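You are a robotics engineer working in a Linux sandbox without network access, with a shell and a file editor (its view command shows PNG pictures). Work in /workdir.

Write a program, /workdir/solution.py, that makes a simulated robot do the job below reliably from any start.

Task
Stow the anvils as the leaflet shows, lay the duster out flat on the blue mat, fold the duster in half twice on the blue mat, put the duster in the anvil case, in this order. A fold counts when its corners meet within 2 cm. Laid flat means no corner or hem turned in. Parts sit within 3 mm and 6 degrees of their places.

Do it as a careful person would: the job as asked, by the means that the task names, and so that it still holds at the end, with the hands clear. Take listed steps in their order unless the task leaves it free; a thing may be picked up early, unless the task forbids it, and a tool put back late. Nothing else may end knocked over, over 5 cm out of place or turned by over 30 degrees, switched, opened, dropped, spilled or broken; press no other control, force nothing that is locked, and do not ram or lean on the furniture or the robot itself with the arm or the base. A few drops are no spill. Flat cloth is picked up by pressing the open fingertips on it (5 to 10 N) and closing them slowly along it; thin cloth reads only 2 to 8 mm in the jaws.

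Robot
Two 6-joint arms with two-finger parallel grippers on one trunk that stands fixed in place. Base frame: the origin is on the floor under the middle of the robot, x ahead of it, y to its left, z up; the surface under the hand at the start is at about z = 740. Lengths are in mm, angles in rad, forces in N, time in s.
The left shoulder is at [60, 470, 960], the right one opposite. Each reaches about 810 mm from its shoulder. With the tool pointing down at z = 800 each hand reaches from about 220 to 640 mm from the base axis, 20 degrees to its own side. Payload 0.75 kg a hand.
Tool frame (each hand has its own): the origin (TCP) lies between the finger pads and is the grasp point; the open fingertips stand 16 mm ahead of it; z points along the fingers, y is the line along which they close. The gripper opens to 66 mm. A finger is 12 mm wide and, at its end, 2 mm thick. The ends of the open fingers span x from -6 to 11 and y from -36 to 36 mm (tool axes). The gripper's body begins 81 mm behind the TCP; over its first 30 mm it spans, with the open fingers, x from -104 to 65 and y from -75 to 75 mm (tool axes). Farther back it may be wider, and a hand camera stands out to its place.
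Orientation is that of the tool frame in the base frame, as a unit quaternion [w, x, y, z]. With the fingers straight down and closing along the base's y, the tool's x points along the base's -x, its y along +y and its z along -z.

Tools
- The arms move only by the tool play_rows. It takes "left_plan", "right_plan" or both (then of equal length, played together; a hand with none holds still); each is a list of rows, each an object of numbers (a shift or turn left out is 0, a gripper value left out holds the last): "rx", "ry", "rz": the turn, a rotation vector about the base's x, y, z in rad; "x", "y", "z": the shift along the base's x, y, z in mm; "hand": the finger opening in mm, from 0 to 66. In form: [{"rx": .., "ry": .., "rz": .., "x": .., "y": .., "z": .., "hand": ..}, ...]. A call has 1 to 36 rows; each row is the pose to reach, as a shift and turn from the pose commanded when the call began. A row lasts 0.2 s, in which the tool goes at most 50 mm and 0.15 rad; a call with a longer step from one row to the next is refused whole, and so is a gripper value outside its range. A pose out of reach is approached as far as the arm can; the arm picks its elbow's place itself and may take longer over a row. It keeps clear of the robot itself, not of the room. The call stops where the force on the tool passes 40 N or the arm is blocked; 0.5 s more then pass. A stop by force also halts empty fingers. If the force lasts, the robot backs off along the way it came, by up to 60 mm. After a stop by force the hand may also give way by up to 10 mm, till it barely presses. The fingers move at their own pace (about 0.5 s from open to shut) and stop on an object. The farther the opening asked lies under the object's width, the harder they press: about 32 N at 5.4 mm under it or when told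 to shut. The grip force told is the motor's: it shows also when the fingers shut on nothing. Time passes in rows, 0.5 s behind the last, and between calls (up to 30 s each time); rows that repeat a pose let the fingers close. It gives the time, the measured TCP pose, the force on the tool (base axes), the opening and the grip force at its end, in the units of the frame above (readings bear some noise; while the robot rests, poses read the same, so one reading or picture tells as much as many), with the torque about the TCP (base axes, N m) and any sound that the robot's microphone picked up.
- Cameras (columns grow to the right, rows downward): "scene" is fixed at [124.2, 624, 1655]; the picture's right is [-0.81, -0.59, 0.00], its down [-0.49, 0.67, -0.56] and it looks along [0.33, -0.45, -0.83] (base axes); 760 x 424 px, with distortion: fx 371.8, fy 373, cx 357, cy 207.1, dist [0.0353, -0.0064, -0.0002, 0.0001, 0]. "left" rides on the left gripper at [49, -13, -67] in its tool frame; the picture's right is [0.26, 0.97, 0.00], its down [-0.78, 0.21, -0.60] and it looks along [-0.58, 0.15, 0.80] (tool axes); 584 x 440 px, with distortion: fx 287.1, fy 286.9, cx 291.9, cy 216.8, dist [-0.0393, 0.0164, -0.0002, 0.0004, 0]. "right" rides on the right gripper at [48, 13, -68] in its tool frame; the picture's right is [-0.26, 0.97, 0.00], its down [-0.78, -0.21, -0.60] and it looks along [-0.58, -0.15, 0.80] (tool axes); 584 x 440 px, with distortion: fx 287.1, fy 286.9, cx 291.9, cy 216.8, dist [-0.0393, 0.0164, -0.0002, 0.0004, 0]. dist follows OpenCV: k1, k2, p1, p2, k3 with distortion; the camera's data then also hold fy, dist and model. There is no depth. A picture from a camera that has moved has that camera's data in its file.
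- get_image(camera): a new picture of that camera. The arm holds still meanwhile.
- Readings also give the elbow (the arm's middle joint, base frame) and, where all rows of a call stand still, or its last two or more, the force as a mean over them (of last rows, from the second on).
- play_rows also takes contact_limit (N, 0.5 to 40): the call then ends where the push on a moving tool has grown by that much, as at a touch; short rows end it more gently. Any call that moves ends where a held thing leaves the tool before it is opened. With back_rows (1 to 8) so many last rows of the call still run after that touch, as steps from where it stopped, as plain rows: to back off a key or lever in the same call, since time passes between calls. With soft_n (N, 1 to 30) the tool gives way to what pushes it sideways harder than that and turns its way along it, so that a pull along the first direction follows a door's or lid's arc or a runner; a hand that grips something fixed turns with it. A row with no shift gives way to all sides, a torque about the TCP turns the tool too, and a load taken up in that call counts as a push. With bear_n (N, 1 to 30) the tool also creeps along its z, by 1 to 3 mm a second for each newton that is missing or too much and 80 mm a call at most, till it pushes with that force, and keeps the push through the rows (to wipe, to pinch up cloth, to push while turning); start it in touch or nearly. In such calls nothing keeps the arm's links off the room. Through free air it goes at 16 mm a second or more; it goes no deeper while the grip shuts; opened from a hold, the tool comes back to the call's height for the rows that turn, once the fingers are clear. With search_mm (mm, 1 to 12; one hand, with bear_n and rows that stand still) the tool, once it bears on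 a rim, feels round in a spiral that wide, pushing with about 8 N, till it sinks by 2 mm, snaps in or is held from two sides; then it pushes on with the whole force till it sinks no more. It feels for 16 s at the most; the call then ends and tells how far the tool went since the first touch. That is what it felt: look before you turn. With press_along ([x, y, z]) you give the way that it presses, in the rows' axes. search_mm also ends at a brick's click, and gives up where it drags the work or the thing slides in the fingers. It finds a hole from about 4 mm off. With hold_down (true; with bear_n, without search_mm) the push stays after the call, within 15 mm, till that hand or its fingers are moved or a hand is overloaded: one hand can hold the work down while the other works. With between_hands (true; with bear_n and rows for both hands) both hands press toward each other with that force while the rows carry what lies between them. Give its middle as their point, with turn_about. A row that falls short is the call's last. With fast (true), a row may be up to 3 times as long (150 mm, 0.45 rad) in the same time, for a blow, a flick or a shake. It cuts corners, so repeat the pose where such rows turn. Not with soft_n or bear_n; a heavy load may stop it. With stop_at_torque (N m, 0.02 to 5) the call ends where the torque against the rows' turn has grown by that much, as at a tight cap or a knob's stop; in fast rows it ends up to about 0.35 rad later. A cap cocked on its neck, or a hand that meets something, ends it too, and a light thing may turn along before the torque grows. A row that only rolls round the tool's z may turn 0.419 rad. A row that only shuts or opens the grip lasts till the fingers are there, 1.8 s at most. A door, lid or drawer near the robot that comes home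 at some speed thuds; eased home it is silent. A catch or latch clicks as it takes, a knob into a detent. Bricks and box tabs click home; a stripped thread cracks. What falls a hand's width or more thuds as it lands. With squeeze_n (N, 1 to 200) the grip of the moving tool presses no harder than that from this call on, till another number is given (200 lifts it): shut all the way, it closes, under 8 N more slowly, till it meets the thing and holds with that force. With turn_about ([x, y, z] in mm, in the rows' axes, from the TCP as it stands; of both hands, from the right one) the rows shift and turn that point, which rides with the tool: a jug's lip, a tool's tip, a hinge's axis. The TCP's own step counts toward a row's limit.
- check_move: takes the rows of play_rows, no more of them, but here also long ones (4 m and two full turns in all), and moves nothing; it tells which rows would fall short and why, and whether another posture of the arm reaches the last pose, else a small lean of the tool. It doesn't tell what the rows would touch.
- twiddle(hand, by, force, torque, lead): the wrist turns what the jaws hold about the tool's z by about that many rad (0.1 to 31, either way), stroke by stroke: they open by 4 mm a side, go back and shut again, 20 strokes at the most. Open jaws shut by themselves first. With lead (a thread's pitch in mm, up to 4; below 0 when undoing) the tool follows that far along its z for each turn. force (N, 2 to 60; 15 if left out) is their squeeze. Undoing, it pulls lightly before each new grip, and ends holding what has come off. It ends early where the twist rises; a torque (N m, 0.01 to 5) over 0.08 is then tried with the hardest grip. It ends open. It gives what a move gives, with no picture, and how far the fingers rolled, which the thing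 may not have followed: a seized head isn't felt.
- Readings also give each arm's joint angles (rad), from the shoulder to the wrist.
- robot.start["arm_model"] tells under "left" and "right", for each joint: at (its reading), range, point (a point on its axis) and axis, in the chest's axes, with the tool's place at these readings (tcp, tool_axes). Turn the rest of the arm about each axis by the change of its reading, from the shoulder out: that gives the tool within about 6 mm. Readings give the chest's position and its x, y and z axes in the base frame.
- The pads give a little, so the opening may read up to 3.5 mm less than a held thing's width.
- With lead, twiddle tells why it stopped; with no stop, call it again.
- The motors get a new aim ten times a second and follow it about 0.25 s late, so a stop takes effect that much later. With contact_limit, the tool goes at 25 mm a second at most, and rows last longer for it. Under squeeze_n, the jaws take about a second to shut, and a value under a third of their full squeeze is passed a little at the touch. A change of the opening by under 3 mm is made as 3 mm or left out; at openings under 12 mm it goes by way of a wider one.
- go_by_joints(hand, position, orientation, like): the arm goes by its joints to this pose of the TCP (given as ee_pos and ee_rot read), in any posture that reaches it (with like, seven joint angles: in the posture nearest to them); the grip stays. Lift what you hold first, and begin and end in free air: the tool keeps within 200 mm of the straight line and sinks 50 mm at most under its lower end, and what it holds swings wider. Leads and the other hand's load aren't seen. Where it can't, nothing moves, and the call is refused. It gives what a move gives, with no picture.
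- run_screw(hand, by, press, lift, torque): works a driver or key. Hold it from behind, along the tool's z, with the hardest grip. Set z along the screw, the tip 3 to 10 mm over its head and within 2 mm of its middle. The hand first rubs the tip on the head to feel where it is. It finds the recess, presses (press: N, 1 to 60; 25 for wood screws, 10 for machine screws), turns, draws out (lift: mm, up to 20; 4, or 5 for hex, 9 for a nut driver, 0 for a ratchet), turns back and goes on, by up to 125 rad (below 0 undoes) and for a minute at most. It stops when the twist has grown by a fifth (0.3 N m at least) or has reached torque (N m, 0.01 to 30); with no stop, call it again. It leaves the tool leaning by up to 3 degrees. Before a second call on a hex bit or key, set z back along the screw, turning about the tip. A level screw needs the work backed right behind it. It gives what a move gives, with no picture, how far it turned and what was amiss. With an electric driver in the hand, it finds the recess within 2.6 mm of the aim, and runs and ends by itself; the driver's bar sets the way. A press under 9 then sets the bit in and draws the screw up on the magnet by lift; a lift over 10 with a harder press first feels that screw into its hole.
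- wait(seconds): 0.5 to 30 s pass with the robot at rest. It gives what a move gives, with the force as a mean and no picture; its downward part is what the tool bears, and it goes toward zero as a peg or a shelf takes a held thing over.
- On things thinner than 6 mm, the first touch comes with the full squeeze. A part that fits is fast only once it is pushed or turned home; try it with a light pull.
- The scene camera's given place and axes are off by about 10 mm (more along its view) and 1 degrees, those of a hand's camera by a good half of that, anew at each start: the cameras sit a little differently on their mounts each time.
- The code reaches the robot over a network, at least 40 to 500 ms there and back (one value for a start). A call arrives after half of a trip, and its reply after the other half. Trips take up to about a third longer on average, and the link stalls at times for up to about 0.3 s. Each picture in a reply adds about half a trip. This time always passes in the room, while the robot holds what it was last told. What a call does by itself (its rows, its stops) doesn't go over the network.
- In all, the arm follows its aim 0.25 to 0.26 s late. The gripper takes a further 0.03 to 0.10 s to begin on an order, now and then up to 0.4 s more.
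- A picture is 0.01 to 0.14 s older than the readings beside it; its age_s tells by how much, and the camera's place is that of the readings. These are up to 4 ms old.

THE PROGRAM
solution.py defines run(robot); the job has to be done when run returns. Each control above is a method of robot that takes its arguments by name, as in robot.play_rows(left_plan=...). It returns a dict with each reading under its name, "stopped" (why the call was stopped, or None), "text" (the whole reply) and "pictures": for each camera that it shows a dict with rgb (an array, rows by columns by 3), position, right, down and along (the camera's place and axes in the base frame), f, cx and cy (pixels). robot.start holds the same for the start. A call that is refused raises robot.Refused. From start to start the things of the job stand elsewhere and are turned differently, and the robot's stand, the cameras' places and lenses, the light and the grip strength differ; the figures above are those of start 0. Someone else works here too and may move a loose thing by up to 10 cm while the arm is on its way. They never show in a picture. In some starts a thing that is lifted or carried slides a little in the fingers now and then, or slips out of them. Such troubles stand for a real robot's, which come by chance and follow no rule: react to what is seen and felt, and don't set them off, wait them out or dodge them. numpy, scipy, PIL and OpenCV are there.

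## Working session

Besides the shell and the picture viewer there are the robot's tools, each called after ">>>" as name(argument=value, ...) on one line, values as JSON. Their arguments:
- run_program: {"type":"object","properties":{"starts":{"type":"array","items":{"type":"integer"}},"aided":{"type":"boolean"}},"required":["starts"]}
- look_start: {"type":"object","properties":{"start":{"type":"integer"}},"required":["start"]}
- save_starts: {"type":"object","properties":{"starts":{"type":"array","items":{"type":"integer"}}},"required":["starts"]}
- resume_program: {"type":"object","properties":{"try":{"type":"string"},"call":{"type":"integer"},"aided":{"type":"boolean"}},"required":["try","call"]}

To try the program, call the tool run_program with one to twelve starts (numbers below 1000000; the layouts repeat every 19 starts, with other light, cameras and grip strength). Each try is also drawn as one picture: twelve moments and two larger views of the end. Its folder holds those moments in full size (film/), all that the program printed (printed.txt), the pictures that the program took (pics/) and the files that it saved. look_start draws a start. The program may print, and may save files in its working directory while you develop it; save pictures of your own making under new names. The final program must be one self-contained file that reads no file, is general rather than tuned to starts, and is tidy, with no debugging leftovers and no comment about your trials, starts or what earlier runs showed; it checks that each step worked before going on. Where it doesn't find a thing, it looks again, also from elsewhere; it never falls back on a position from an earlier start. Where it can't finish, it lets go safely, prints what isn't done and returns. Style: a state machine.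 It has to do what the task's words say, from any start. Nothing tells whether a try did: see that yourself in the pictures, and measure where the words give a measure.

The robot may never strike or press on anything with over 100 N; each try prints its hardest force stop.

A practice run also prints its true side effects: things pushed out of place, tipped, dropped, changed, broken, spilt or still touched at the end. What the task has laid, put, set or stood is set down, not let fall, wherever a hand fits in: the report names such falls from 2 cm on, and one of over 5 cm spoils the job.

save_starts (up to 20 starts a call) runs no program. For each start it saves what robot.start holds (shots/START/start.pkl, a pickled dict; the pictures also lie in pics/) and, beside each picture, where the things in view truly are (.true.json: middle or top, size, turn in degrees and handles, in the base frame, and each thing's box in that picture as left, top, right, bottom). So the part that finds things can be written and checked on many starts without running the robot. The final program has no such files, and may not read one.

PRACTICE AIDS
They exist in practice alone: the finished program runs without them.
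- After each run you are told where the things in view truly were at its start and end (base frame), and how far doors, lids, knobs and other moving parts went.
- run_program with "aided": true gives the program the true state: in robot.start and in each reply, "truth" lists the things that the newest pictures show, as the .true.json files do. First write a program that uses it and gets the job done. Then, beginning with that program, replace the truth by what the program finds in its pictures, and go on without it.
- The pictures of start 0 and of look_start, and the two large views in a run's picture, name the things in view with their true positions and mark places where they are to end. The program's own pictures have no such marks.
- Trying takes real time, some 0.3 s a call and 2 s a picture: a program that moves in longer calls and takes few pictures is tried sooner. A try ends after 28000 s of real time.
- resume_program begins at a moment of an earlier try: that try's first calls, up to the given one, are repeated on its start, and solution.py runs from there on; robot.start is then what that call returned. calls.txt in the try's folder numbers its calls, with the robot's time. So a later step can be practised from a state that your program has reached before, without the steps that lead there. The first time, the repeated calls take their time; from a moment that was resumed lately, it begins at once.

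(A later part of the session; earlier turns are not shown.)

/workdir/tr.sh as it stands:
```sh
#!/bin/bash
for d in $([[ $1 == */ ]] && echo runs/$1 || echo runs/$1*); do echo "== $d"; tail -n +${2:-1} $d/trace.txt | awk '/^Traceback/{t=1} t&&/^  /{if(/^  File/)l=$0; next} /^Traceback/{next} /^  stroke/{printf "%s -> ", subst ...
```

```bash
cd /workdir; cat src/40_rig.py; cat dev/full.py; cat tf.sh
```

```text
class Rig:
    """Moves the hands to true poses and takes calibrated pictures."""

    def __init__(self, robot):
        self.robot = robot
        self.calibration = Calibration(robot.start)
        self.arms = self.calibration.arms
        self.white = {}

    def picture(self, camera):
        view = View(self.robot.get_image(camera=camera)["pictures"][camera], self.white.get(camera))
        self.white[camera] = view.white
        return view

    def look(self, arm):
        view = self.picture(arm.side)
        self.calibration.update(arm.side, view)
        return view

    def take(self, reply):
        for arm in self.arms.values():
            arm.read(reply)
        return reply

    def wait(self, seconds):
        self.take(self.robot.wait(seconds=seconds))

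    def play(self, paths, gaps=None, **options):
        """Play equally long lists of joint readings, by arm."""
        steps, last = [], {arm: arm.aim for arm in paths}
        for index, readings in enumerate(zip(*paths.values())):
            aims = {arm: arm.command(joints) for arm, joints in zip(paths, readings)}
            parts = 1 + int(max(rows_between(last[arm], aims[arm], 48, 0.145) for arm in paths))
            for share in np.arange(1, parts + 1) / parts:
                poses = {arm: between(last[arm], aims[arm], share) for arm in paths}
                steps.append((poses, gaps[index] if np.ndim(gaps) else gaps))
            last = aims
        for first in range(0, len(steps), 36):
            plans = {arm.side + "_plan": [] for arm in paths}
            for poses, gap in steps[first : first + 36]:
                for arm, (place, axes) in poses.items():
                    change = np.r_[place - arm.aim[0], turn_of(axes @ arm.aim[1].T)]
                    row = dict(zip(("x", "y", "z", "rx", "ry", "rz"), change.tolist()))
                    if gap is not None:
                        row["hand"] = float(gap)
                    plans[arm.side + "_plan"].append(row)
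            reply = self.take(self.robot.play_rows(**plans, **options))
            if reply["stopped"] or "out of reach" in reply["text"]:
                for arm in paths:
                    arm.lose_aim()
                reason = reply["stopped"] or "a move fell short"
                raise Slip(reason) if "left the tool" in reason else Hitch(reason)
            for arm in paths:
                arm.aim = poses[arm]

    @staticmethod
    def shares(rows):
        """How much of a move is done after each row: steady, then easing to a stop."""
        steps = np.r_[np.ones(max(0, int(np.ceil(rows - 1.0)))), 0.65, 0.3, 0.1]
        return np.cumsum(steps) / steps.sum()

    def swing(self, goals, gap=None):
        """Go to joint readings, by arm, with all joints turning evenly."""
        rows = 0.0
        for arm, joints in goals.items():
            poses = [arm.pose(stage) for stage in np.linspace(arm.goal, joints, 9)]
            rows = max(rows, *(8 * rows_between(*pair, 38, 0.12) for pair in zip(poses, poses[1:])))
        shares = np.r_[0.3 / max(rows, 1.0) * 0.6, self.shares(rows)]
        paths = {arm: arm.goal + np.outer(shares, goals[arm] - arm.goal) for arm in goals}
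        self.play(paths, gap)

    def room(self, readings, gap=50.0, as_read=False):
        """How near the arms are to each other at readings, by arm."""
        (first, radii), (second, others) = (arm.body(readings[arm], gap, as_read) for arm in readings)
        return (cdist(first, second) - radii[:, None] - others).min()

    def clearance(self, plan):
        """How near the arms come to each other on a list of swings, at each of their stages."""
        now, gaps = {arm: arm.goal for arm in self.arms.values()}, []
        for goals in plan:
            for stage in zip(*(np.linspace(now[arm], goals.get(arm, now[arm]), 12) for arm in now)):
                gaps.append(self.room(dict(zip(now, stage))))
            now.update(goals)
        return np.array(gaps)

    def apart(self, holds):
        """Two holds, with the hands leaned to their sides till the robot takes them to be clear."""
        for lean in np.arange(0, 21, 4) * DEG:
            leaned = {
                arm: (point, turn([-lean * arm.sign, 0, 0]) @ axes) for arm, (point, axes) in holds.items()
            }
            if self.room(self.readings(leaned), 4.0, as_read=True) > 28:
                break
        return leaned

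    def rest(self, arm):
        """The readings at which an arm is out of the other's way."""
        point = np.array([320.0, 300 * arm.sign, 1030.0])
        return arm.solve(*arm.tip_pose(point, tool_axes(-0.6 * arm.sign)))

    def go(self, goals, gap=None):
        """Swing to readings, by arm, in an order that keeps the arms clear of each other."""
        plans = [[goals]]
        for aside in (False, True):
            for first, second in (self.arms.values(), reversed(self.arms.values())):
                turns = [{arm: goals[arm]} for arm in (first, second) if arm in goals]
                plans.append([{second: self.rest(second)}] * aside + turns)

        def crowding(plan):
            return (np.maximum(48 - self.clearance(plan), 0) ** 2).sum() + 10 * (len(plan) - 1)

        plan = min(plans, key=crowding) if crowding([goals]) else [goals]
        gaps = self.clearance(plan)
        if gaps[-1] < 8 or gaps.min() < min(30, gaps[0] - 4, gaps[-1] - 4):
            raise Hitch("the arms are in each other's way")
        for step in plan:
            self.swing(step, gap)
        for arm, joints in goals.items():
            if not arm.aim_known:
                self.take_aim(arm, joints)

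    def line(self, goals, gap=None, step=20.0, **options):
        """Go straight to true poses, by arm, by at most step a row."""
        starts = {arm: arm.pose(arm.goal) for arm in goals}
        shares = self.shares(max(rows_between(starts[arm], goals[arm], step, 0.08) for arm in goals))
        poses = {arm: [between(starts[arm], goals[arm], share) for share in shares] for arm in goals}
        self.follow(poses, gap, **options)

    def follow(self, poses, gaps=None, **options):
        """Play equally long lists of true poses, by arm."""
        paths = {}
        for arm in poses:
            path = [arm.goal]
            for pose in poses[arm]:
                path.append(arm.solve(*pose, seed=path[-1]))
                if path[-1] is None:
                    raise Hitch(f"a pose is out of the {arm.side} arm's reach")
            paths[arm] = path[1:]
        self.play(paths, gaps, **options)

    def grip(self, arms, gaps, **options):
        """Move only the fingers, one opening a row."""
        self.play({arm: [arm.goal] * len(gaps) for arm in arms}, gaps, **options)

    def take_aim(self, arm, joints):
        """Go to readings in free air by an absolute command, so that the command is known."""
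        place, axes = arm.command(joints)
        reply = self.robot.go_by_joints(
            hand=arm.side,
            position=place.tolist(),
            orientation=np.roll(Rotation.from_matrix(axes).as_quat(), 1).tolist(),
            like=np.insert(joints, 2, 0.0).tolist(),
        )
        arm.aim, arm.aim_known = (place, axes), True
        if self.take(reply)["stopped"]:
            arm.lose_aim()

    @staticmethod
    def readings(holds):
        """The joint readings for holds, by arm: points for the fingertips with the tools' axes."""
        goals = {arm: arm.solve(*arm.tip_pose(*hold)) for arm, hold in holds.items()}
        if any(joints is None for joints in goals.values()):
            raise Hitch("a hold is out of reach")
        return goals

    def reach(self, holds, gap=None):
        self.go(self.readings(holds), gap)

    def park(self, *arms):
        goals = {arm: self.rest(arm) for arm in arms}
        if any(abs(arm.goal - joints).max() > 0.01 for arm, joints in goals.items()):
            self.go(goals, OPEN)

    def carry(self, *stages, step=20.0, gap=None):
        """Lead the fingertips through a list of holds, from the first, at which they are."""
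        legs = [
            1e-6 + max(rows_between(start[arm], end[arm], step, 0.09) for arm in start)
            for start, end in zip(stages, stages[1:])
        ]
        ends, poses = np.cumsum(legs), {arm: [] for arm in stages[0]}
        for done in self.shares(ends[-1]) * ends[-1]:
            leg = min(np.searchsorted(ends, done), len(legs) - 1)
            share = 1 - (ends[leg] - done) / legs[leg]
            for arm, path in poses.items():
                path.append(arm.tip_pose(*between(stages[leg][arm], stages[leg + 1][arm], share)))
        self.follow(poses, gap)

    def settle(self, holds):
        """Lead the hands on by as much as they rest short of holds; returns where they are led to."""
        led = holds
        for _ in range(2):
            lacks = {arm: arm.tip_pose(*hold)[0] - arm.pose()[0] for arm, hold in holds.items()}
            if max(map(length, lacks.values())) < 2:
                break
            led = {arm: (point + 0.8 * lacks[arm], axes) for arm, (point, axes) in led.items()}
            self.lift(led)
        return led

    def lift(self, holds, step=10.0):
        """Stop pressing, and go straight to holds."""
        for arm in holds:
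            arm.press = 0.0
        self.line({arm: arm.tip_pose(*hold) for arm, hold in holds.items()}, step=step)

    def rise(self, arms, height, step=20.0):
        """Move the hands straight up; a stretched arm leans its tool to do so."""
        holds = {}
        for arm in arms:
            arm.press = 0.0
            place, axes = arm.pose(arm.goal)
            holds[arm] = (place + axes @ TIP, axes)
        self.carry(holds, moved(holds, UP * height), step=step)

    def touch(self, holds, force):
        """Lower the fingertips to holds on a surface, till they press on it with this force."""

        def pose(arm, height):
            return arm.tip_pose(*moved(holds, UP * height)[arm])

        for arm in holds:
            arm.press = 2.0
        self.line({arm: pose(arm, 2.0) for arm in holds}, step=10)
        for height in (1.0, 0.0, -1.0, -2.0, -3.0):
            lacks = {arm: force + Arm.FRICTION - arm.force[2] for arm in holds}
            weak = [arm for arm in holds if lacks[arm] > 1]
            if not weak:
                break
            for arm in weak:
                arm.press += min(lacks[arm], force + 2)
            self.follow({arm: [pose(arm, height)] for arm in weak})


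# dev harness: logs truth around each state; never feeds it to the job
def print(*a): note('  [%d] PRINT' % REC.n(), *a)
def mine(p): return to_base(JOB.rig.calibration.mat, np.array(p, float) - [*REC.things['blue mat']['top'][:2], 0])
def tcorners(): return mine(REC.things['duster']['own_corners'])[::-1] * (1, -1, 1)
def wrap_state(cls, name):
    f = getattr(cls, name)
    def g(self, *a, **k):
        n0 = REC.n()
        if name.startswith('check_') and cls is DusterStates:
            c = JOB.rig.calibration
            REC.extra['%s@%d' % (name, n0)] = dict(state=c.state.copy(), spread=c.spread.copy(), mounts=dict(c.mounts), holes=list(c.empty_holes), white=dict(JOB.rig.white), middle=self.middle.copy(), name=name,
                arms={s: dict(aim=x.aim, goal=x.goal.copy(), way=x.way.copy(), aim_known=x.aim_known) for s, x in c.arms.items()})
        r = f(self, *a, **k); out = []
        if name.startswith('check_') and cls is DusterStates:
            C = self.outline.corners(); out = [length(C - np.roll(C, 1, 0)).round(), length(C[:2] - C[2:]).round(), '%.1f' % (self.outline.area / 1000), self.middle[:2].round(), '%.0f' % (self.outline.yaw() / DEG)]
            if 'duster' in REC.things:
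                T = tcorners(); REC.extra['truth:%s@%d' % (name, n0)] = (C, T)
                if name == 'check_flat': out = [*out[1:], 't%.0f' % (REC.things['duster']['top_z'] - 744)]
                elif name == 'check_first_fold': out = [out[2], 'D-A', (T[0] - T[3])[:2].round(), 'C-B', (T[1] - T[2])[:2].round()]
                else: out = [*out[2:], *(T[[1, 0, 3]] - T[2]).round(), 't%.0f' % (REC.things['duster']['top_z'] - 744), 'MAX %.0f' % cdist(T, T).max()]
        if out or name in VERBOSE: note('%d' % n0, name.replace('check_', ''), *out, '' if out else getattr(r, '__name__', ''))
        if name == 'check_second_fold' and V.get('pull') and not hasattr(self, 'pulled') and (T[0] - T[3])[0] > 15:
            self.pulled = 1; self.stroke(self.right, T[3] + (-20, 22, 0), T[3] + (-24 + (T[0] - T[3])[0], 19, 0), force=3, step=6); return self.check_second_fold
        if name == 'check_flat' and r != self.fold_once and REC.log[-2][1].get('clock', 0) > globals().get('LATE', 9999): return None
        if name == 'check_stowed' and globals().get('ONCE'): return None
        if name == STOP and r != getattr(self, 'tow_duster', 0) and r != getattr(self, 'smooth_duster', 0): return None
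        return r
    g.__name__ = name; setattr(cls, name, g)
VERBOSE = ('right_anvil', 'let_go', 'check_case', 'smooth_duster', 'lift_corner')
V = globals().get('V', {}); STOP = globals().get('STOP'); SKIP = globals().get('SKIP')
for cls in (AnvilStates, DusterStates):
    for name in list(vars(cls)):
        if name.startswith('check_') and name not in ('check_hold', 'check_seats') or name in VERBOSE: wrap_state(cls, name)
_held = AnvilStates.look_at_held
def _held2(self):
    b = self.held; _held(self); a = self.held; t = REC.things.get(a.name + ' anvil'); c = REC.things.get('anvil case')
    if t:
        w = a.carried(ORIGIN, self.arm.pose()); p = to_base(self.places.case, to_own([*c['centre'][:2], (c['yaw'] + 90) * DEG], t['centre']))
        e = w.place + w.axes[:, 2] * (t['size'][2] / 2 - 24) - p
        if a is b or abs(e).max() > 2.5 or abs(w.lean / DEG - t['tilt']) > 2.5 or t['tilt'] > 2: note('  [%d] held' % REC.n(), a.name, 'kept' if a is b else '', 'change', a.middle - b.middle, 'err', e, 'lean %.0f' % (w.lean / DEG), t['tilt'])
AnvilStates.look_at_held = _held2
def probe(self, tag):
    if self.stage.__name__ == 'check_flat' or list(self.holds) == [self.right]: return
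    if len(self.holds) == 2 or not 765 < self.left.tip()[2] or self.left.tip()[1] > self.places.mat[1] + 220: return
    JOB.rig.look(self.left)
    REC.get_image(camera='scene'); T = tcorners()
    if len(self.holds) < 2: note('  ' + tag, '%.1f/%.0f' % (self.left.gap, self.left.squeeze), *(T[[1, 0, 3]] - T[2])[:, :2].round()); return
    for a in self.holds: JOB.rig.look(a)
    R = self.left.tip() * (1, -1, 1)
    if R[0] > 450: note('  flip', *['%.1f/%.0f' % (a.gap, a.squeeze) for a in self.holds], 'DA-R', *(T[[0, 3]] - R).round(), *(['CB-R', *(T[1:3] - R)[:, :2].round()] if R[0] > 450 else []))

_hold = DusterStates.check_hold
def _hold2(self):
    _hold(self)
    if globals().get('PROBE'): probe(self, 'pinched' if min(a.tip()[2] for a in self.holds) < 770 else 'hangs')
DusterStates.check_hold = _hold2
_stroke = DusterStates.stroke
def _stroke2(self, arm, a, b, *f, **k):
    note('  stroke', arm.side[0], (to_own(self.place(), a) if 'force' not in k else a - self.middle)[:2].round(), '%.0f@%.0f' % (length(b - a), heading(b - a) / DEG)); _stroke(self, arm, a, b, *f, **k)
DusterStates.stroke = _stroke2
Job.MOST_VISITS, Job.MOST_HITCHES = 18, 3
def main(robot):
    global JOB
    R = globals().get('RESUMES')
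    if R:
        now = np.r_[robot.start['left_joint angles'], robot.start['right_joint angles'], robot.start['clock'] / 1000]
        key = min(R, key=lambda k: length(R[k]['joints'] - now)); R = R[key]; note(key, V)
        JOB = Job(type('X', (), {'start': R['start']})); JOB.robot = JOB.rig.robot = robot; rig = JOB.rig; c = rig.calibration
        c.state[:] = R['state']; c.spread = R['spread']; c.mounts = R['mounts']; c.empty_holes = R['holes']; rig.white = R['white']; rig.wait(0.5)
        for s, d in R['arms'].items():
            for k, v in d.items(): setattr(rig.arms[s], k, v)
        robot.keep(R['start']); robot.things.update(R['things']); robot.extra['start'] = R['start']
        def again():
            JOB.turn_to_duster(); d = JOB.part; d.middle = R['middle']; d.stage = getattr(d, R['name']); return d.stage
        JOB.get_bearings = again
    else:
        JOB = Job(robot)
        K = {0: [484, -240], 1: [490, -375], 2: [557, -354], 3: [546, -207], 4: [493, -366], 5: [427, -396], 6: [524, -404], 7: [468, -336], 8: [537, -457], 9: [445, -344], 10: [520, -275], 11: [440, -310], 12: [481, -409], 13: [540, -427], 14: [553, -424], 15: [437, -294], 16: [484, -308], 17: [494, -379], 18: [464, -344]}
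        lay = min(K, key=lambda k: length(np.array(REC.things['duster']['centre'][:2]) - K[k])) if 'duster' in REC.things else -1
        own = {}
        for ks, v in globals().get('VS', {}).items():
            if lay in ks: own.update(v)
        if globals().get('VR'): own.update(VR[int(robot.start['pictures']['scene']['rgb'].sum()) % len(VR)])
        V.update(own); note('layout', lay, *['%s=%s' % kv for kv in own.items()])
        if SKIP: AnvilStates.find_anvil = lambda self: self.then
    JOB.run()
_grip = Rig.grip
def _grip2(self, arms, gaps, **k):
    film = V.get('film') and gaps[-1] == 0 and list(arms) == [self.arms['left']]
    if film: REC.get_image(camera='left'); self.look(self.arms['right'])
    _grip(self, arms, gaps, **k)
    if gaps[-1] == 0 and isinstance(JOB.part, DusterStates) and min(a.gap for a in arms) < 0.8: note('  EMPTY', REC.n(), *[a.side for a in arms if a.gap < 0.8])
Rig.grip = _grip2

def tshow(tag):
    REC.get_image(camera='scene'); T = tcorners(); note('  ' + tag, 'CDA-B', *(T[[1, 0, 3]] - T[2]).round(), 'MAX %.0f' % cdist(T, T).max()); return T
if hasattr(DusterStates, 'spread'):
    _spread = DusterStates.spread
    def _spread2(self, *a):
        if globals().get('PROBE'): tshow('freed')
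        _spread(self, *a)
        if V.get('close', 0):
            arm = self.right; self.rig.look(arm); REC.extra['close0'] = REC.n(), tcorners(); self.rig.park(self.left)
            p = at_height(a[0][arm][0] + (22, 12, 0), MAT_TOP + 50)
            self.rig.reach({arm: (p, tool_axes(arm.bearing(p) + 0.3, -6 * DEG))}, 0); self.rig.look(arm); REC.extra['close1'] = REC.n(), tcorners()
    DusterStates.spread = _spread2
#!/bin/bash
# trace without the towing lines (only the last flat check)
for d in runs/$1*; do ./tr.sh ${d#runs/}/ ${2:-1} 200 | awk '/^==/{next} / flat \[/{f=$0; sub(/.*-> /,"",f); n++; next} {if(f){print "x" n, f; f=""}; print} END{if(f)print "x" n, f}' | sed 's/ slid[^e].*//; s/PRINT //; s/_fold//; s/DCB-A//' | cut -c1-${3:-130}; done
```

```bash
cd /workdir; for r in 066 067 068; do ./tf.sh $r 1 110 | grep -E "layout|freed|second|stowed|first|Hitch" | sed 's/CDA-B//; s/  */ /g; s/\. / /g; s/\.\]/]/g; s/\[ /[/g'; done; cat src/30_arm.py | sed -n 1,60p
```

```text
layout 0 corner=1
119 first 38.4 D-A [3 3] C-B [0 -5] 
 freed [-2 -4 1] [-3 1 18] [-21 -6 19] MAX 29
155 second 18.5 [529 57] 3 [-2 -4 1] [5 0 12] [-1 -9 14] t28 MAX 17 
190 let_go check_stowed
layout 1 corner=1
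127 first 38.1 D-A [9 5] C-B [3 1] 
 freed [1 -1 2] [-0 6 4] [-27 -0 18] MAX 32
162 second 18.4 [520 -7] 2 [1 -1 2] [-1 5 3] [-9 -0 16] t24 MAX 18 
192 stowed 19.6 [501 306] -15 [5 3 3] [6 3 5] [4 -5 35] t40 MAX 36 
layout 2 corner=1
96 first 38.1 D-A [4 4] C-B [2 -3] 
 freed [-2 -6 1] [-4 3 20] [-15 2 22] MAX 27
131 second 18.3 [517 -2] 0 [-2 -6 1] [3 1 15] [0 3 15] t23 MAX 17 
160 stowed 19.6 [477 294] -10 [14 -17 0] [25 -14 10] [17 -24 24] t34 MAX 38 
layout 3
83 first 38.6 D-A [4 3] C-B [3 -3] 
 freed [2 -3 1] [-9 2 16] [-32 -5 15] MAX 37
119 second 18.7 [513 57] 1 [2 -3 2] [-5 2 11] [-12 -6 14] t22 MAX 19 
142 stowed 19.3 [489 395] 10 [-2 -1 2] [-2 2 10] [-6 -3 24] t30 MAX 25 
layout 5 corner=1
94 first 38.4 D-A [4 6] C-B [2 -3] 
 freed [2 -2 1] [2 9 11] [-19 15 18] MAX 32
126 second 18.9 [521 -95] -0 [2 -3 2] [4 5 6] [-0 12 15] t28 MAX 20 
154 stowed 18.0 [484 206] -26 [10 -1 9] [16 8 4] [4 13 33] t38 MAX 36 
layout 9
layout 10 corner=1
101 first 38.6 D-A [3 4] C-B [2 -3] 
 freed [-1 -3 1] [3 -3 5] [-16 -2 19] MAX 25
136 second 18.2 [518 -7] 0 [-1 -3 1] [3 -3 4] [-3 -2 15] t22 MAX 15 
165 stowed 19.6 [502 315] -11 [-1 -8 0] [4 -0 0] [15 -17 34] t39 MAX 41 
layout 13 corner=1
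122 first 41.2 D-A [16 -26] C-B [14 -3] 
 freed [13 -3 0] [-13 -21 8] [-5 3 8] MAX 33
158 second 20.7 [516 -31] 1 [14 -3 0] [-11 -22 5] [-2 5 7] t21 MAX 32 
191 let_go check_stowed
layout 14
83 first 38.4 D-A [2 8] C-B [1 -3] 
 freed [0 -3 2] [9 13 9] [-4 10 18] MAX 21
117 second 19.3 [523 -95] -1 [0 -3 2] [10 11 6] [8 8 13] t25 MAX 18 
148 let_go check_stowed
layout 15
108 first 38.2 D-A [5 3] C-B [3 -2] 
 freed [3 -2 2] [-2 2 10] [-22 -2 19] MAX 30
141 second 18.2 [518 -9] 0 [3 -2 2] [0 3 6] [-5 -1 14] t22 MAX 15 
165 stowed 18.5 [483 304] -13 [4 -1 1] [4 4 4] [4 -0 16] t37 MAX 16 
layout 16 corner=1
layout 17
129 first 38.4 D-A [6 1] C-B [1 -3] 
 freed [-0 -3 2] [3 -3 9] [-16 1 19] MAX 25
164 second 18.2 [527 -4] 0 [-1 -3 1] [4 -2 8] [2 2 14] t28 MAX 14 
189 stowed 17.5 [484 308] -10 [-1 -2 1] [9 2 5] [11 4 12] t38 MAX 17 
layout 2 deep=48
127 first 38.6 D-A [4 4] C-B [2 -13] 
157 second 18.5 [515 -7] 2 [2 -13 1] [-1 -2 12] [-4 -7 10] t22 MAX 16 
 freed [4 -8 0] [9 -2 9] [4 -10 18] MAX 21
183 stowed 18.0 [487 286] 4 [4 -7 0] [8 -3 7] [3 -10 14] t35 MAX 17 
layout 4 deep=48
layout 5
72 first 38.0 D-A [6 6] C-B [3 -3] 
99 second 19.5 [539 -67] 2 [-3 0 1] [34 12 0] [13 -0 14] t23 MAX 39 
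119 stowed 18.5 [539 -65] -5 [-3 -3 0] [30 -17 0] [33 -16 20] t23 MAX 43 
layout 6 deep=48
128 first 38.6 D-A [4 3] C-B [3 -3] 
158 second 18.6 [522 -69] 3 [3 -2 2] [7 3 7] [-2 1 15] t28 MAX 15 
179 stowed 16.9 [517 -80] -5 [3 -1 1] [18 11 5] [15 3 12] t29 MAX 22 
layout 7
111 first 38.6 D-A [3 3] C-B [2 -3] 
138 second 18.8 [519 -11] 1 [-1 -5 1] [-3 4 11] [-9 -4 11] t24 MAX 15 
 [148] Hitch in stow_duster: stopped in row 2 (left hand): the force on the tool passed its limit at 40 N (the
148 let_go check_stowed
150 stowed 17.8 [514 -11] 1 [-1 -3 2] [-2 5 11] [-8 -3 12] t25 MAX 15 
layout 8
101 first 38.3 D-A [3 5] C-B [2 -4] 
129 second 18.9 [530 -64] -2 [3 -3 1] [15 12 7] [-3 0 16] t27 MAX 23 
149 stowed 17.6 [533 -57] -9 [3 -10 7] [20 -9 8] [15 -24 23] t27 MAX 36 
layout 9 deep=48
101 first 38.7 D-A [4 2] C-B [2 -3] 
129 second 18.8 [532 -10] -6 [0 -4 1] [21 13 12] [7 11 18] t32 MAX 29 
151 stowed 18.1 [536 -3] -10 [31 -21 0] [55 -20 18] [47 -23 25] t31 MAX 61 
layout 11 deep=48
120 first 38.6 D-A [11 -6] C-B [8 -5] 
147 second 19.4 [514 59] 0 [7 -4 1] [-3 4 4] [-12 6 19] t24 MAX 28 
170 stowed 17.9 [517 62] -4 [11 -4 3] [6 2 8] [4 13 28] t27 MAX 31 
layout 12 deep=48
99 first 38.3 D-A [9 -0] C-B [9 6] 
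127 second 19.3 [536 -67] 1 [8 5 1] [12 10 0] [21 7 5] t23 MAX 23 
148 stowed 17.6 [534 -62] -9 [10 -8 1] [19 -16 0] [24 -12 0] t21 MAX 27 
layout 13
86 first 38.8 D-A [3 2] C-B [2 -4] 
115 second 19.2 [529 -36] 2 [-1 -6 1] [6 -2 12] [-2 -6 15] t36 MAX 16 
 freed [-2 -1 1] [1 3 24] [-0 -2 27] MAX 27
141 stowed 19.7 [483 239] -4 [-2 -2 1] [8 -0 17] [2 -7 18] t31 MAX 19 
layout 16
107 first 38.6 D-A [-0 3] C-B [-1 -6] 
133 second 18.2 [524 -5] -0 [-2 -7 1] [-5 -4 16] [-9 -3 14] t24 MAX 17 
153 stowed 17.2 [526 -4] -3 [-1 11 1] [3 -7 10] [1 -5 30] t29 MAX 33 
layout 18
layout 0
87 first 38.4 D-A [2 4] C-B [0 -6] 
 freed [-3 -7 1] [-16 -3 17] [-27 -8 18] MAX 33
116 second 18.9 [532 60] -0 [3 -6 2] [5 -4 8] [10 -4 12] t25 MAX 16 
 [127] Hitch in stow_duster: stopped in row 2 (left hand): the force on the tool passed its limit at 40 N (the
127 let_go check_stowed
129 stowed 18.0 [529 59] -1 [4 -3 1] [8 0 11] [9 -6 12] t25 MAX 16 
layout 3 old=1
75 first 38.6 D-A [3 3] C-B [1 -5] 
 freed [-1 -4 1] [-13 -0 13] [-33 -5 17] MAX 37
104 second 18.4 [519 59] -2 [6 -3 1] [8 4 9] [5 -2 14] t26 MAX 15 
 freed [-27 -173 -26] [-26 -174 -23] [-25 -176 -9] MAX 178
131 let_go check_stowed
layout 5
74 first 38.6 D-A [10 -3] C-B [10 -7] 
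 freed [10 1 0] [-10 -2 4] [-5 4 17] MAX 23
106 second 18.9 [529 -68] -2 [11 1 0] [-1 -0 3] [26 8 8] t22 MAX 29 
 freed [13 -23 0] [2 -28 0] [32 -27 0] MAX 42
131 stowed 19.0 [509 221] -1 [12 -24 0] [-2 -26 0] [32 -26 7] t36 MAX 42 
layout 7
114 first 38.7 D-A [5 4] C-B [3 -5] 
 freed [2 -5 2] [-11 2 18] [-23 1 17] MAX 30
141 second 18.4 [531 -8] -2 [4 -5 1] [16 1 9] [11 4 20] t28 MAX 23 
 freed [5 -2 2] [20 -5 3] [18 -8 23] MAX 30
165 stowed 17.4 [525 313] 3 [7 0 1] [23 0 5] [17 0 19] t36 MAX 25 
layout 8
137 first 38.6 D-A [3 2] C-B [3 -7] 
 freed [-2 -3 1] [24 7 0] [8 3 18] MAX 28
169 second 19.3 [535 -70] 2 [-1 -3 1] [28 7 0] [20 4 14] t27 MAX 31 
 freed [15 -7 5] [49 -4 1] [52 -13 9] MAX 54
195 stowed 17.4 [492 186] -1 [15 -13 3] [50 -10 0] [51 -20 7] t31 MAX 55 
layout 9
111 first 38.4 D-A [5 3] C-B [4 -3] 
 freed [3 -4 2] [-5 2 19] [-17 -5 19] MAX 26
139 second 19.3 [535 -7] -4 [9 -3 1] [25 8 12] [24 -1 14] t30 MAX 29 
 freed [5 -3 1] [26 0 8] [26 -7 10] MAX 29
168 stowed 20.5 [514 316] 0 [6 -2 1] [26 1 8] [24 -2 18] t35 MAX 30 
layout 10 old=1
100 first 38.5 D-A [3 2] C-B [2 -5] 
 freed [-0 -5 2] [4 -0 7] [-14 6 18] MAX 24
130 second 18.6 [530 -6] -2 [1 -5 1] [14 2 3] [12 10 18] t23 MAX 25 
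 freed [-44 -151 -28] [-25 -147 -29] [-18 -146 -25] MAX 159
155 stowed 18.0 [503 272] -9 [-42 -151 -19] [-23 -147 -19] [-17 -148 -13] t60 MAX 158 
layout 12 old=1
74 first 38.6 D-A [5 -2] C-B [2 -4] 
 freed [3 -4 1] [10 8 11] [-12 7 20] MAX 27
103 second 20.0 [540 -63] 0 [8 -3 1] [23 11 7] [17 11 16] t25 MAX 26 
 freed [30 -38 0] [52 -34 6] [53 -31 8] MAX 62
129 stowed 17.7 [516 225] -1 [32 -43 0] [52 -37 7] [53 -33 10] t31 MAX 64 
layout 13
87 first 38.6 D-A [6 3] C-B [3 -1] 
 freed [1 -3 1] [6 6 4] [-12 3 18] MAX 23
116 second 19.3 [547 -28] -5 [18 -4 0] [45 -1 0] [36 -7 14] t39 MAX 45 
 freed [11 5 0] [-19 -155 -28] [-38 -159 0] MAX 171
150 let_go check_stowed
layout 14
90 first 38.6 D-A [5 3] C-B [3 -4] 
 freed [0 -5 2] [6 4 3] [-31 2 18] MAX 40
121 second 19.6 [529 -64] -1 [3 -4 1] [17 6 3] [12 5 16] t27 MAX 21 
 [131] Hitch in stow_duster: stopped in row 2 (left hand): the force on the tool passed its limit at 40 N (the
131 let_go check_stowed
133 stowed 18.1 [528 -61] -2 [3 -4 2] [18 6 3] [13 5 16] t27 MAX 21 
layout 15
128 first 37.5 D-A [10 1] C-B [6 -27] 
 freed [6 -30 0] [-4 -28 2] [-19 -30 14] MAX 38
157 second 18.3 [523 -8] 0 [6 -30 0] [-3 -28 2] [5 -29 12] t26 MAX 32 
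 [171] Hitch in stow_duster: stopped in row 1 (left hand): the force on the tool passed its limit at 40 N (the
171 let_go check_stowed
173 stowed 17.5 [520 -7] 3 [6 -30 0] [-2 -28 2] [2 -34 12] t26 MAX 36 
layout 16 old=1
96 first 38.7 D-A [4 4] C-B [2 -3] 
 freed [2 -3 2] [0 1 7] [-21 -5 19] MAX 29
124 second 19.5 [539 -0] -4 [18 3 0] [32 4 0] [22 -3 16] t28 MAX 32 
 freed [20 -1 0] [33 1 0] [31 -7 3] MAX 33
149 stowed 18.4 [518 322] -5 [27 -2 0] [33 9 0] [33 -3 6] t33 MAX 34 
# ---------------------------------------------------------------- the arms


class Arm:
    """One arm's kinematics, as read and as it truly is."""

    JOINTS = [0, 1, 3, 4, 5, 6]
    # From the shoulder to the wrist with the elbow still bent, and from there to the fingertips.
    REACH, HAND = 588.0, 215.7
    # Spread of the errors: joint zeros, tool shift and turn, base shift and turn, two links.
    SPREAD = np.r_[
        0.01, 0.01, 0.01, 0.045, 0.045, 0.05, [1.0] * 3, [0.005] * 3,
        6.0, 4.0, 4.0, 0.006, 0.008, 0.01, 0.8, 0.8,
    ]  # fmt: skip
    # How far each joint gives under gravity (rad per N m), and how far friction makes it trail.
    SAG = np.array([0.0, 2.75, 2.5, 25.0, 8.0, 0.0]) * 1e-3
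    DRAG = np.array([3.0, 2.7, 8.0, 3.0, 3.5, 3.0]) * 1e-3
    DRAG_BY_LOAD = np.array([0.0, 1.67, 0.0, 0.0, 0.0, 0.0]) * 1e-3
    # What the joints' friction adds to the upward force that is read on the way down.
    FRICTION = 3.5

    def __init__(self, side, start, errors):
        model = start["arm_model"][side]
        chest = np.round(start["chest position"])
        self.side = side
        self.sign = 1 if side == "left" else -1
        self.errors = errors
        self.zero = np.array(model["at"])[self.JOINTS]
        self.limits = np.array(model["range"])[self.JOINTS]
        self.pivots = np.array(model["point"])[self.JOINTS] + chest
        self.axles = unit(np.array(model["axis"])[self.JOINTS])
        self.tcp = np.array(model["tcp"]) + chest
        self.tool = turn(turn_of(np.array(model["tool_axes"]).T))
        self.shoulder = self.pivots[1]
        self.read(start)
        self.lose_aim()

    def read(self, reply):
        self.joints = np.array(reply[self.side + "_joint angles"])[self.JOINTS]
        self.force = np.array(reply[self.side + "_force"])
        self.gap = reply[self.side + "_finger_gap"]
        self.squeeze = reply[self.side + "_grasp_force"]

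    def lose_aim(self):
        """Take the measured pose for the commanded one, as the robot does after a stop."""
        self.goal = self.joints.copy()
        self.way = np.zeros(6)
        self.press = 0.0
        self.aim = self.chain(self.joints)[:2]
        self.aim_known = False

    def chain(self, joints):
        """The tool's place and axes and each joint's pivot and axle, without errors."""
        axes, shift, pivots, axles = np.eye(3), np.zeros(3), [], []
        for pivot, axle, angle in zip(self.pivots, self.axles, joints - self.zero):
            pivots.append(axes @ pivot + shift)
            axles.append(axes @ axle)
            axes = axes @ turn(axle * angle)
            shift = pivots[-1] - axes @ pivot
        return axes @ self.tcp + shift, axes @ self.tool, np.array(pivots), np.array(axles)
```

```bash
cd /workdir; for r in 058 059 060 063 064 065; do echo "#$r"; ./tf.sh $r 1 130 | grep -E "layout|second|stowed|Hitch|hangs|pinched" | sed 's/CDA-B//; s/  */ /g; s/\. / /g; s/\.\]/]/g; s/\[ /[/g' | sed -E 's/^[0-9]+ (second|stowed) [0-9.]+ \[[^]]*\] -?[0-9]+/\1/' | tr '\n' ' ' | sed 's/layout/\nL/g'; echo; done
```

```text
#058

#059

#060

L 1 
L 3 second [-1 -1 1] [20 -2 0] [14 13 14] t20 MAX 24   pinched 4.6 [-1 -1] [23 -3] [15 10]  hangs 4.4 [2 16] [26 15] [19 19] stowed [4 19 2] [31 15 2] [20 28 15] t34 MAX 38  
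L 6 press=5.5 second [1 -2 2] [14 4 2] [0 6 17] t26 MAX 21   pinched 3.8 [-1 -7] [8 -8] [-9 -6]  hangs 3.8 [1 -3] [9 -7] [-7 -4] stowed [1 -0 2] [9 -4 3] [-6 2 17] t36 MAX 21  
L 7 force=5 second [2 -2 2] [8 -8 8] [0 1 17] t22 MAX 17   pinched 5.3 [2 -6] [9 -14] [-0 -5]  hangs 3.3 [1 2] [7 -7] [-0 -3] stowed [2 4 2] [10 -5 5] [0 2 17] t35 MAX 17  
L 10 second [1 3 2] [11 3 2] [5 9 17] t29 MAX 20   pinched 3.6 [-1 -0] [9 -1] [3 9]  hangs 3.5 [3 12] [13 10] [7 12] stowed [5 12 2] [17 9 3] [9 20 19] t39 MAX 29  
L 12 force=5 press=5.5 second [1 4 2] [35 -1 0] [6 11 14] t25 MAX 35   pinched 2.3 [-1 -0] [36 0] [9 8]  hangs 2.3 [-1 12] [110 114] [83 114] stowed [7 14 5] [118 88 13] [97 103 20] t46 MAX 147  
L 13 force=5 second [5 3 0] [4 -8 3] [2 4 19] t24 MAX 20   pinched 3.2 [5 2] [1 -14] [-6 -3]  hangs 3.0 [12 17] [7 1] [3 6] stowed [14 18 0] [11 2 4] [9 14 19] t38 MAX 25  
L 14 second [4 7 1] [9 -5 2] [4 6 16] t24 MAX 18   pinched 3.4 [4 4] [7 -10] [1 2]  hangs 3.1 [8 12] [13 -1] [7 6] stowed [12 14 1] [17 1 1] [13 13 17] t34 MAX 25  
L 15 force=5 second [15 30 2] [5 25 -1] [4 23 23] t23 MAX 34   pinched 2.9 [15 24] [7 21] [4 19]  hangs 2.9 [21 27] [8 16] [14 26] stowed [25 15 -19] [13 5 -18] [21 19 -2] t34 MAX 35  
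L 16 force=5 press=5.5 second [21 41 0] [23 16 0] [32 35 9] t20 MAX 48   pinched 3.3 [21 38] [24 14] [30 34]  hangs 3.3 [31 40] [28 14] [39 30] stowed [36 36 -17] [35 11 -17] [46 29 -9] t39 MAX 55  
L 17 second [1 -1 2] [18 -3 6] [9 12 15] t21 MAX 21   pinched 3.6 [0 -5] [17 -8] [7 5]  hangs 2.8 [2 -1] [19 -6] [9 1] stowed [3 1 2] [23 -5 9] [9 5 16] t26 MAX 25  
L 18 press=5.5 
#063
second [-2 -0 2] [6 -5 8] [-6 3 12] t28 MAX 15   pinched 6.7 [-0 1] [6 -3] [-8 3]  hangs 5.5 [5 3] [55 19] [56 20]  hangs 5.2 [5 -1] [18 24] [14 25]  pinched 3.5 [10 -1] [4 36] [23 29] stowed [10 -1 0] [6 40 0] [25 32 0] t48 MAX 41  
#064

L 0 
L 1 
L 2 
L 3 
L 4 
L 5 
L 8 
L 9 
L 10 
L 13 
L 14 
L 17 
#065

L 0 second [3 -1 1] [15 9 3] [15 13 12] t25 MAX 23   pinched 7.1 [7 0] [28 10] [28 11]  pinched 6.8 [5 1] [26 9] [26 10]  pinched 6.8 [4 1] [23 7] [22 8] stowed [4 -2 2] [21 5 0] [20 1 7] t29 MAX 22  
L 1 
L 2 second [2 -2 2] [1 -0 6] [-4 -2 12] t23 MAX 13   pinched 6.3 [2 2] [6 2] [7 2]  hangs 6.3 [-3 -1] [-0 -4] [6 1]  hangs 6.3 [-7 -10] [-3 -14] [-1 -14] stowed [2 -18 0] [1 -18 3] [-3 -26 5] t30 MAX 27  
L 3 second [2 -1 1] [11 8 5] [3 5 13] t18 MAX 14   pinched 9.4 [6 -3] [23 6] [25 11]  pinched 9.0 [8 -3] [25 6] [25 19]  pinched 9.0 [6 -4] [19 -1] [18 9]  File "solution.py",line 2045,in check_stowed 
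L 4 second [3 -2 2] [-2 -0 3] [-9 -3 15] t22 MAX 18   pinched 6.0 [6 1] [4 6] [5 7]  pinched 6.0 [-6 -2] [-10 -0] [-3 6]  pinched 6.0 [-27 -133] [-36 -136] [-30 -133] stowed [-24 -132 0] [-30 -135 0] [-29 -138 11] t58 MAX 142   pinched 3.5 [-38 -99] [-42 -106] [-20 -102]  hangs 3.2 [-31 -102] [-34 -108] [-13 -104]  pinched 3.2 [-61 -96] [-63 -101] [-47 -104] stowed [-52 -104 10] [-51 -117 9] [-44 -119 13] t47 MAX 128   pinched 8.2 [-61 -88] [-61 -89] [-60 -82]  pinched 7.2 [-61 -90] [-61 -90] [-60 -84]  pinched 7.2 [-76 -89] [-77 -89] [-76 -84]  File "solution.py",line 2045,in check_stowed 
L 5 second [-1 -1 1] [-8 -3 15] [-16 -15 15] t24 MAX 27   pinched 7.4 [-10 13] [-6 9] [-20 9]  pinched 5.9 [-29 23] [-27 16] [-39 15]  pinched 6.3 [-37 -141] [-35 -141] [-60 -164]  File "solution.py",line 2045,in check_stowed 
L 8 second [8 3 0] [-2 -2 3] [4 -1 14] t20 MAX 15   [145] Hitch in stow_duster: the duster has moved 
L 9 second [-1 1 2] [-0 7 3] [-4 3 14] t23 MAX 15   pinched 8.0 [7 2] [10 5] [18 14]  pinched 6.7 [9 2] [13 7] [20 16]  pinched 7.0 [10 3] [12 6] [19 17] stowed [5 -1 0] [8 3 3] [14 2 14] t30 MAX 20  
L 10 second [-1 1 2] [7 5 3] [3 12 16] t25 MAX 20   pinched 7.0 [3 -2] [8 -1] [18 18]  hangs 7.0 [3 -1] [9 -2] [15 18]  hangs 7.0 [4 -1] [12 -3] [22 15] stowed [5 -1 1] [13 2 0] [21 7 12] t29 MAX 25  
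L 13 second [4 -1 2] [2 -3 3] [-6 -5 15] t26 MAX 17   pinched 3.1 [10 1] [10 3] [5 0]  pinched 2.9 [-4 -0] [-5 -1] [-8 -6]  pinched 2.9 [-37 -91] [-33 -95] [-37 -109]  File "solution.py",line 2045,in check_stowed 
L 14 second [2 -4 1] [-3 -12 4] [-11 -19 16] t25 MAX 27   pinched 9.5 [-0 3] [-8 -2] [-25 -12]  pinched 8.7 [-3 -5] [-27 -10] [-36 -18]  pinched 8.6 [9 -4] [-13 -132] [-22 -177]  File "solution.py",line 2045,in check_stowed 
L 17 
```

```bash
cd /workdir; sed -n '/def fold_once/,/def stow_duster/p' tmp/src_063/60_duster.py; sed -n 60,292p src/30_arm.py | sed -n '/def command/,/def body/p'
```

```text
    def fold_once(self):
        far_left, near_left, near_right, far_right = self.outline.corners()
        near, far = (self.right, self.left) if self.goal[1] > 0 else (self.left, self.right)
        middle, across = fold_line([far_right, near_right], [far_left, near_left])
        along, middle = np.cross(across, UP), at_height(middle, MAT_TOP)
        holds = {far: pinch_hold(far, middle + 124 * along, across, 0.0)}

        def ease(hold):
            readings = self.rig.readings(holds | {near: hold})
            points, radii = near.body(readings[near], 36)
            to_platform = (box_distance(points, *PLATFORM) - radii).min()
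            return min(self.rig.room(readings, 4.0, as_read=True) - 32, 1.3 * to_platform)

        tilts = np.arange(8, 33, 3) * DEG
        holds[near] = max((pinch_hold(near, middle - 122 * along + across, across, 0.0, tilt) for tilt in tilts), key=ease)
        self.rig.reach(moved(holds, UP * 60), 36)
        if not 8 < self.glance(far).depth(holds[far][0]) < 40:
            raise Hitch("the duster has moved")
        end = np.array([self.goal[0] + 6, 95 if self.goal[1] > 0 else min(0, self.places.mat[1] + 112), 0])
        sweep = (165, 146, 0), (135, 116, 0), (85, 72, 0), (35, 30, 0), (0, 9, 0)
        self.drape(self.pinch(holds, UP * 40), end, toward(np.pi / 2), sweep)
        self.stage = self.check_first_fold
        return self.stage

    def crease(self):
        """The x, y and yaw of the middle of the first crease."""
        ahead = toward(self.outline.yaw())
        near, far = (self.outline.edge(self.middle + by * ahead, np.cross(UP, ahead)) for by in (-80, 80))
        return np.r_[(near + far)[:2] / 2, heading(far - near)]

    def plan_squaring(self):
        """Where and how far to slide the top layer, if it overhangs or lies askew on the bottom one."""
        crease = self.crease()
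        points = to_own(crease, self.outline.points)
        hem = points[points[:, 1] < -75]
        corner = hem[(hem @ [1, -0.2, 0]).argmax()]
        askew = np.ptp(hem[:, 0]) - CLOTH + 2
        # A fresh crease stands up, which leaves the top layer overhanging along the whole hem.
        near = 7.0 * (self.squarings == 0)
        far = min(corner[1] + CLOTH / 2, near + 4 + 3 * askew) - 4 * (self.squarings > 0)
        if near or (far > 10 and askew > 3):
            if V.get('end', 1):
                return to_base(crease, (100, -40, 0)), (0.6 * max(far, 3) + 3.5) * toward(crease[2] + np.pi / 2)
            far = max(far, near)
            lever = 79 * (far - near) / (far + near)
            shift = (far + near) / 2 * (1 + (lever / Towing.GYRATION) ** 2)
            return to_base(crease, (lever, -40, 0)), shift * toward(crease[2] + np.pi / 2)
        if askew > 4:
            return to_base(crease, corner + (-22 - askew, 25, 0)), askew * toward(crease[2])
        return None

    def check_first_fold(self):
        self.survey(MAT_TOP + 2)
        return self.square_fold if self.squarings < 3 and self.plan_squaring() else self.fold_twice

    def square_fold(self):
        start, shift = self.plan_squaring()
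        self.squarings += 1
        arm = min((self.left, self.right), key=lambda arm: arm.distance(start))
        self.stroke(arm, start, start + shift, force=3.0, step=6)
        return self.check_first_fold

    def fold_twice(self):
        """Take both layers of the near end, beside its crease and its hem, and lay it on the far end."""
        rig, crease, deep = self.rig, self.crease(), V.get('bite', 35)
        ahead, gap = toward(crease[2]), deep + 8
        lanes = {self.left: to_base(crease, (0, -21, 0)), self.right: to_base(crease, (0, -118, 0))}
        spots = {arm: self.outline.edge(lane, -ahead) for arm, lane in lanes.items()}

        def bite(arm, edge):
            point = at_height(edge + deep * ahead, MAT_TOP)
            _, axes = pinch_hold(arm, point, ahead, -np.pi / 2 * arm.sign, 33 * DEG)
            return Bite(point, axes, -ahead, V.get('thin', 1.4))

        rig.reach(moved({arm: bite(arm, spot).hold(gap) for arm, spot in spots.items()}, UP * 45), gap)
        edges = {arm: self.glance(arm).edge(spot, -ahead) for arm, spot in spots.items()}
        if max(length(edges[arm] - spots[arm]) for arm in spots) > 12:
            raise Hitch("the duster has moved")
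        bites = {arm: bite(arm, edge) for arm, edge in edges.items()}
        self.gather(bites, V.get('force', 3.5), creep=3.0)

        def stage(share, height):
            shift = ahead * share * (CLOTH - 2 * deep + V.get('past', 1)) + UP * height
            inward = {self.left: 0.0, self.right: 6 * np.cross(UP, ahead)}
            return rig.apart({arm: (each.point + shift + inward[arm], each.axes) for arm, each in bites.items()})

        arc = (0.1, 33), (0.28, 72), (0.52, 88), (0.74, 68), (0.92, 30), (1, V.get('land', 13))
        stages = [stage(*each) for each in arc]
        rig.lift(stages[0])
        self.check_hold()
        rig.carry(*stages, step=13)
        landed = rig.settle(stages[-1])
        self.check_hold()
        self.middle = self.middle + ahead * CLOTH / 4
        self.stage = self.check_second_fold
        self.unroll(landed, ahead)
        self.spread(moved(stage(1, 3), -16 * ahead), ahead)
        return self.stage

    def check_second_fold(self):
        self.middle[1] = max(self.middle[1], -25)
        self.survey(MAT_TOP + 6, 190)
        return self.stow_duster

    # Putting it away.

    def stow_duster(self):
    def command(self, joints):
        """Make these readings the goal; the pose to command leads it by sag and friction."""
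        self.way = np.clip(self.way + (joints - self.goal) / 0.001, -1, 1)
        self.goal = joints
        load = self.gravity(joints, self.press)
        lead = (self.DRAG + self.DRAG_BY_LOAD * abs(load)) * self.way - self.SAG * load
        return self.chain(joints + lead)[:2]


class Calibration:
    """Learns the arms' errors and the places of mat and case from the edges in each picture."""

    def __init__(self, start):
        size = len(Arm.SPREAD)
        self.state = np.zeros(2 * size + 6)
        self.part = {"left": slice(0, size), "right": slice(size, 2 * size)}
        self.part.update(mat=slice(2 * size, 2 * size + 3), case=slice(2 * size + 3, None))
        self.spread = None
        self.arms = {side: Arm(side, start, self.state[self.part[side]]) for side in SIDES}
        self.mat = self.state[self.part["mat"]]
        self.case = self.state[self.part["case"]]
        self.empty_holes = list(HOLE_Y)
        self.mounts = {}

    def begin(self, side, view):
        """Begin anew from a picture of the mat and the case; returns whether it shows both."""
        self.state[:] = 0
        self.spread = np.diag(np.r_[Arm.SPREAD, Arm.SPREAD, [20.0, 20.0, 0.06] * 2] ** 2)
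        tray = FELT, FELT_TOP, CASE_WALL - CASE_BACK, BLOCK_FRONT, CASE_HALF - CASE_WALL
        block = WOOD, BLOCK_TOP, BLOCK_FRONT, CASE_BACK, CASE_HALF
        self.mat[:], mat_score = locate(view, [(BLUE, MAT_TOP, -MAT_HALF, MAT_HALF, MAT_HALF)])
        self.case[:], case_score = locate(view, [tray, block])
        return mat_score > 0.2 and case_score > 0.45 and self.update(side, view) > 200

    def mat_depth(self, points):
        """How far points lie inside the mat's edge."""
        return MAT_HALF - abs(to_own(self.mat, points)[..., :2]).max(axis=-1)

    def surface(self, points):
        """The height of the bench, the mat or the case under points."""
        x, y, _ = np.moveaxis(to_own(self.case, points), -1, 0)
        in_case = (abs(x) < CASE_BACK) & (abs(y) < CASE_HALF)
        areas = [in_case & (x > BLOCK_FRONT), in_case, self.mat_depth(points) > 0]
        return np.select(areas, [BLOCK_TOP, FELT_TOP, MAT_TOP], BENCH)

    def fit_mount(self, side, view):
        """Find how the camera sits on its gripper, from the open fingers in its picture."""
        arm = self.arms[side]
        tcp, axes = arm.chain(arm.joints)[:2]
        told = view.place, view.axes
        place = view.place = axes.T @ (view.place - tcp)
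        axes = view.axes = axes.T @ view.axes
        prior = np.diag(np.r_[[5.0] * 3, [0.007] * 3] ** -2.0)
        edges = finger_edges(arm.gap)
        for reach, spread in ((60, 20), (25, 6), (10, 2), (4, 0.8), (3, 0.5)):
            found, pixels, normals = view.find(edges, reach)
            for _ in range(5):
                misses, _, slopes = view.misses(edges.points[found], pixels, normals)
                weighted = slopes.T * weights(misses, spread)
                off = np.r_[view.place - place, turn_of(view.axes @ axes.T)]
                step = np.linalg.solve(weighted @ slopes + prior, weighted @ misses - prior @ off)
                view.place, view.axes = view.place + step[:3], turn(step[3:]) @ view.axes
        share = (abs(misses) < 0.7).sum() / len(found)
        if side not in self.mounts or share > self.mounts[side][2]:
            self.mounts[side] = (view.place, view.axes, share)
        view.place, view.axes = told

    def set_camera(self, side, view, slack=np.zeros(6)):
        """Give a view its camera's and its tool's true pose."""
        offset, mount, _ = self.mounts[side]
        place, axes = self.arms[side].pose()
        view.place = place + axes @ offset + slack[:3]
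        axes = turn(slack[3:]) @ axes
        view.axes = axes @ mount
        view.tool = (view.place - axes @ offset, axes)

    def landmarks(self, view):
        """The edges of mat and case in the base frame, by the name of the thing."""
        for name, place in (("mat", self.mat), ("case", self.case)):
            eye = to_own(place, view.place)
            edges = mat_edges(eye) if name == "mat" else case_edges(eye, self.empty_holes)
            own = edges.points
            edges.points, edges.ways = to_base(place, own), to_base((0, 0, place[2]), edges.ways)
            yield name, own, edges

    def update(self, side, view):
        """Fit the state to a picture, coarse to fine; returns how many edge points match."""
        arm, size = self.arms[side], len(self.state)
        self.set_camera(side, view)
        view.fingers |= finger_mask(view, arm.gap)
        before = np.r_[self.state, np.zeros(6)]
        spread = np.diag(np.r_[np.zeros(size), [0.5] * 3, [0.0015] * 3] ** 2)
        spread[:size, :size] = self.spread
        spread[self.part[side], self.part[side]] += np.diag(0.01 * Arm.SPREAD) ** 2
        prior = np.linalg.inv(spread)
        slack = np.zeros(6)
        for reach, blur in ((50, 14), (25, 5), (8, 2), (4, 0.8), (3, 0.6)):
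            matches = []
            for name, own, edges in self.landmarks(view):
                found, pixels, normals = view.find(edges, reach)
                matches.append((self.part[name], own[found], pixels, normals))
            for _ in range(4):
                rows, misses = [], []
                by_errors = arm.error_slopes(view.place)
                for part, own, pixels, normals in matches:
                    place = self.state[part]
                    points = to_base(place, own)
                    miss, by_point, by_camera = view.misses(points, pixels, normals)
                    row = np.zeros((len(miss), size))
                    row[:, self.part[side]] = by_camera @ by_errors
                    swing = np.cross(points - at_height(place, 0), by_point)[:, 2]
                    row[:, part] = np.c_[by_point[:, :2], swing]
                    rows.append(np.c_[row, by_camera])
                    misses.append(miss)
                rows, misses = np.vstack(rows), np.concatenate(misses)
                weighted = rows.T * weights(misses, blur)
                sureness = weighted @ rows + prior
                off = np.r_[self.state, slack] - before
                step = np.linalg.solve(sureness, weighted @ misses - prior @ off)
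                self.state += step[:size]
                slack += step[size:]
                self.set_camera(side, view, slack)
        matched = int((abs(misses) < 1.0).sum())
        if matched >= 25:
            self.spread = np.linalg.inv(sureness)[:size, :size]
        else:
            self.state[:] = before[:size]
            self.set_camera(side, view)
        return matched
```

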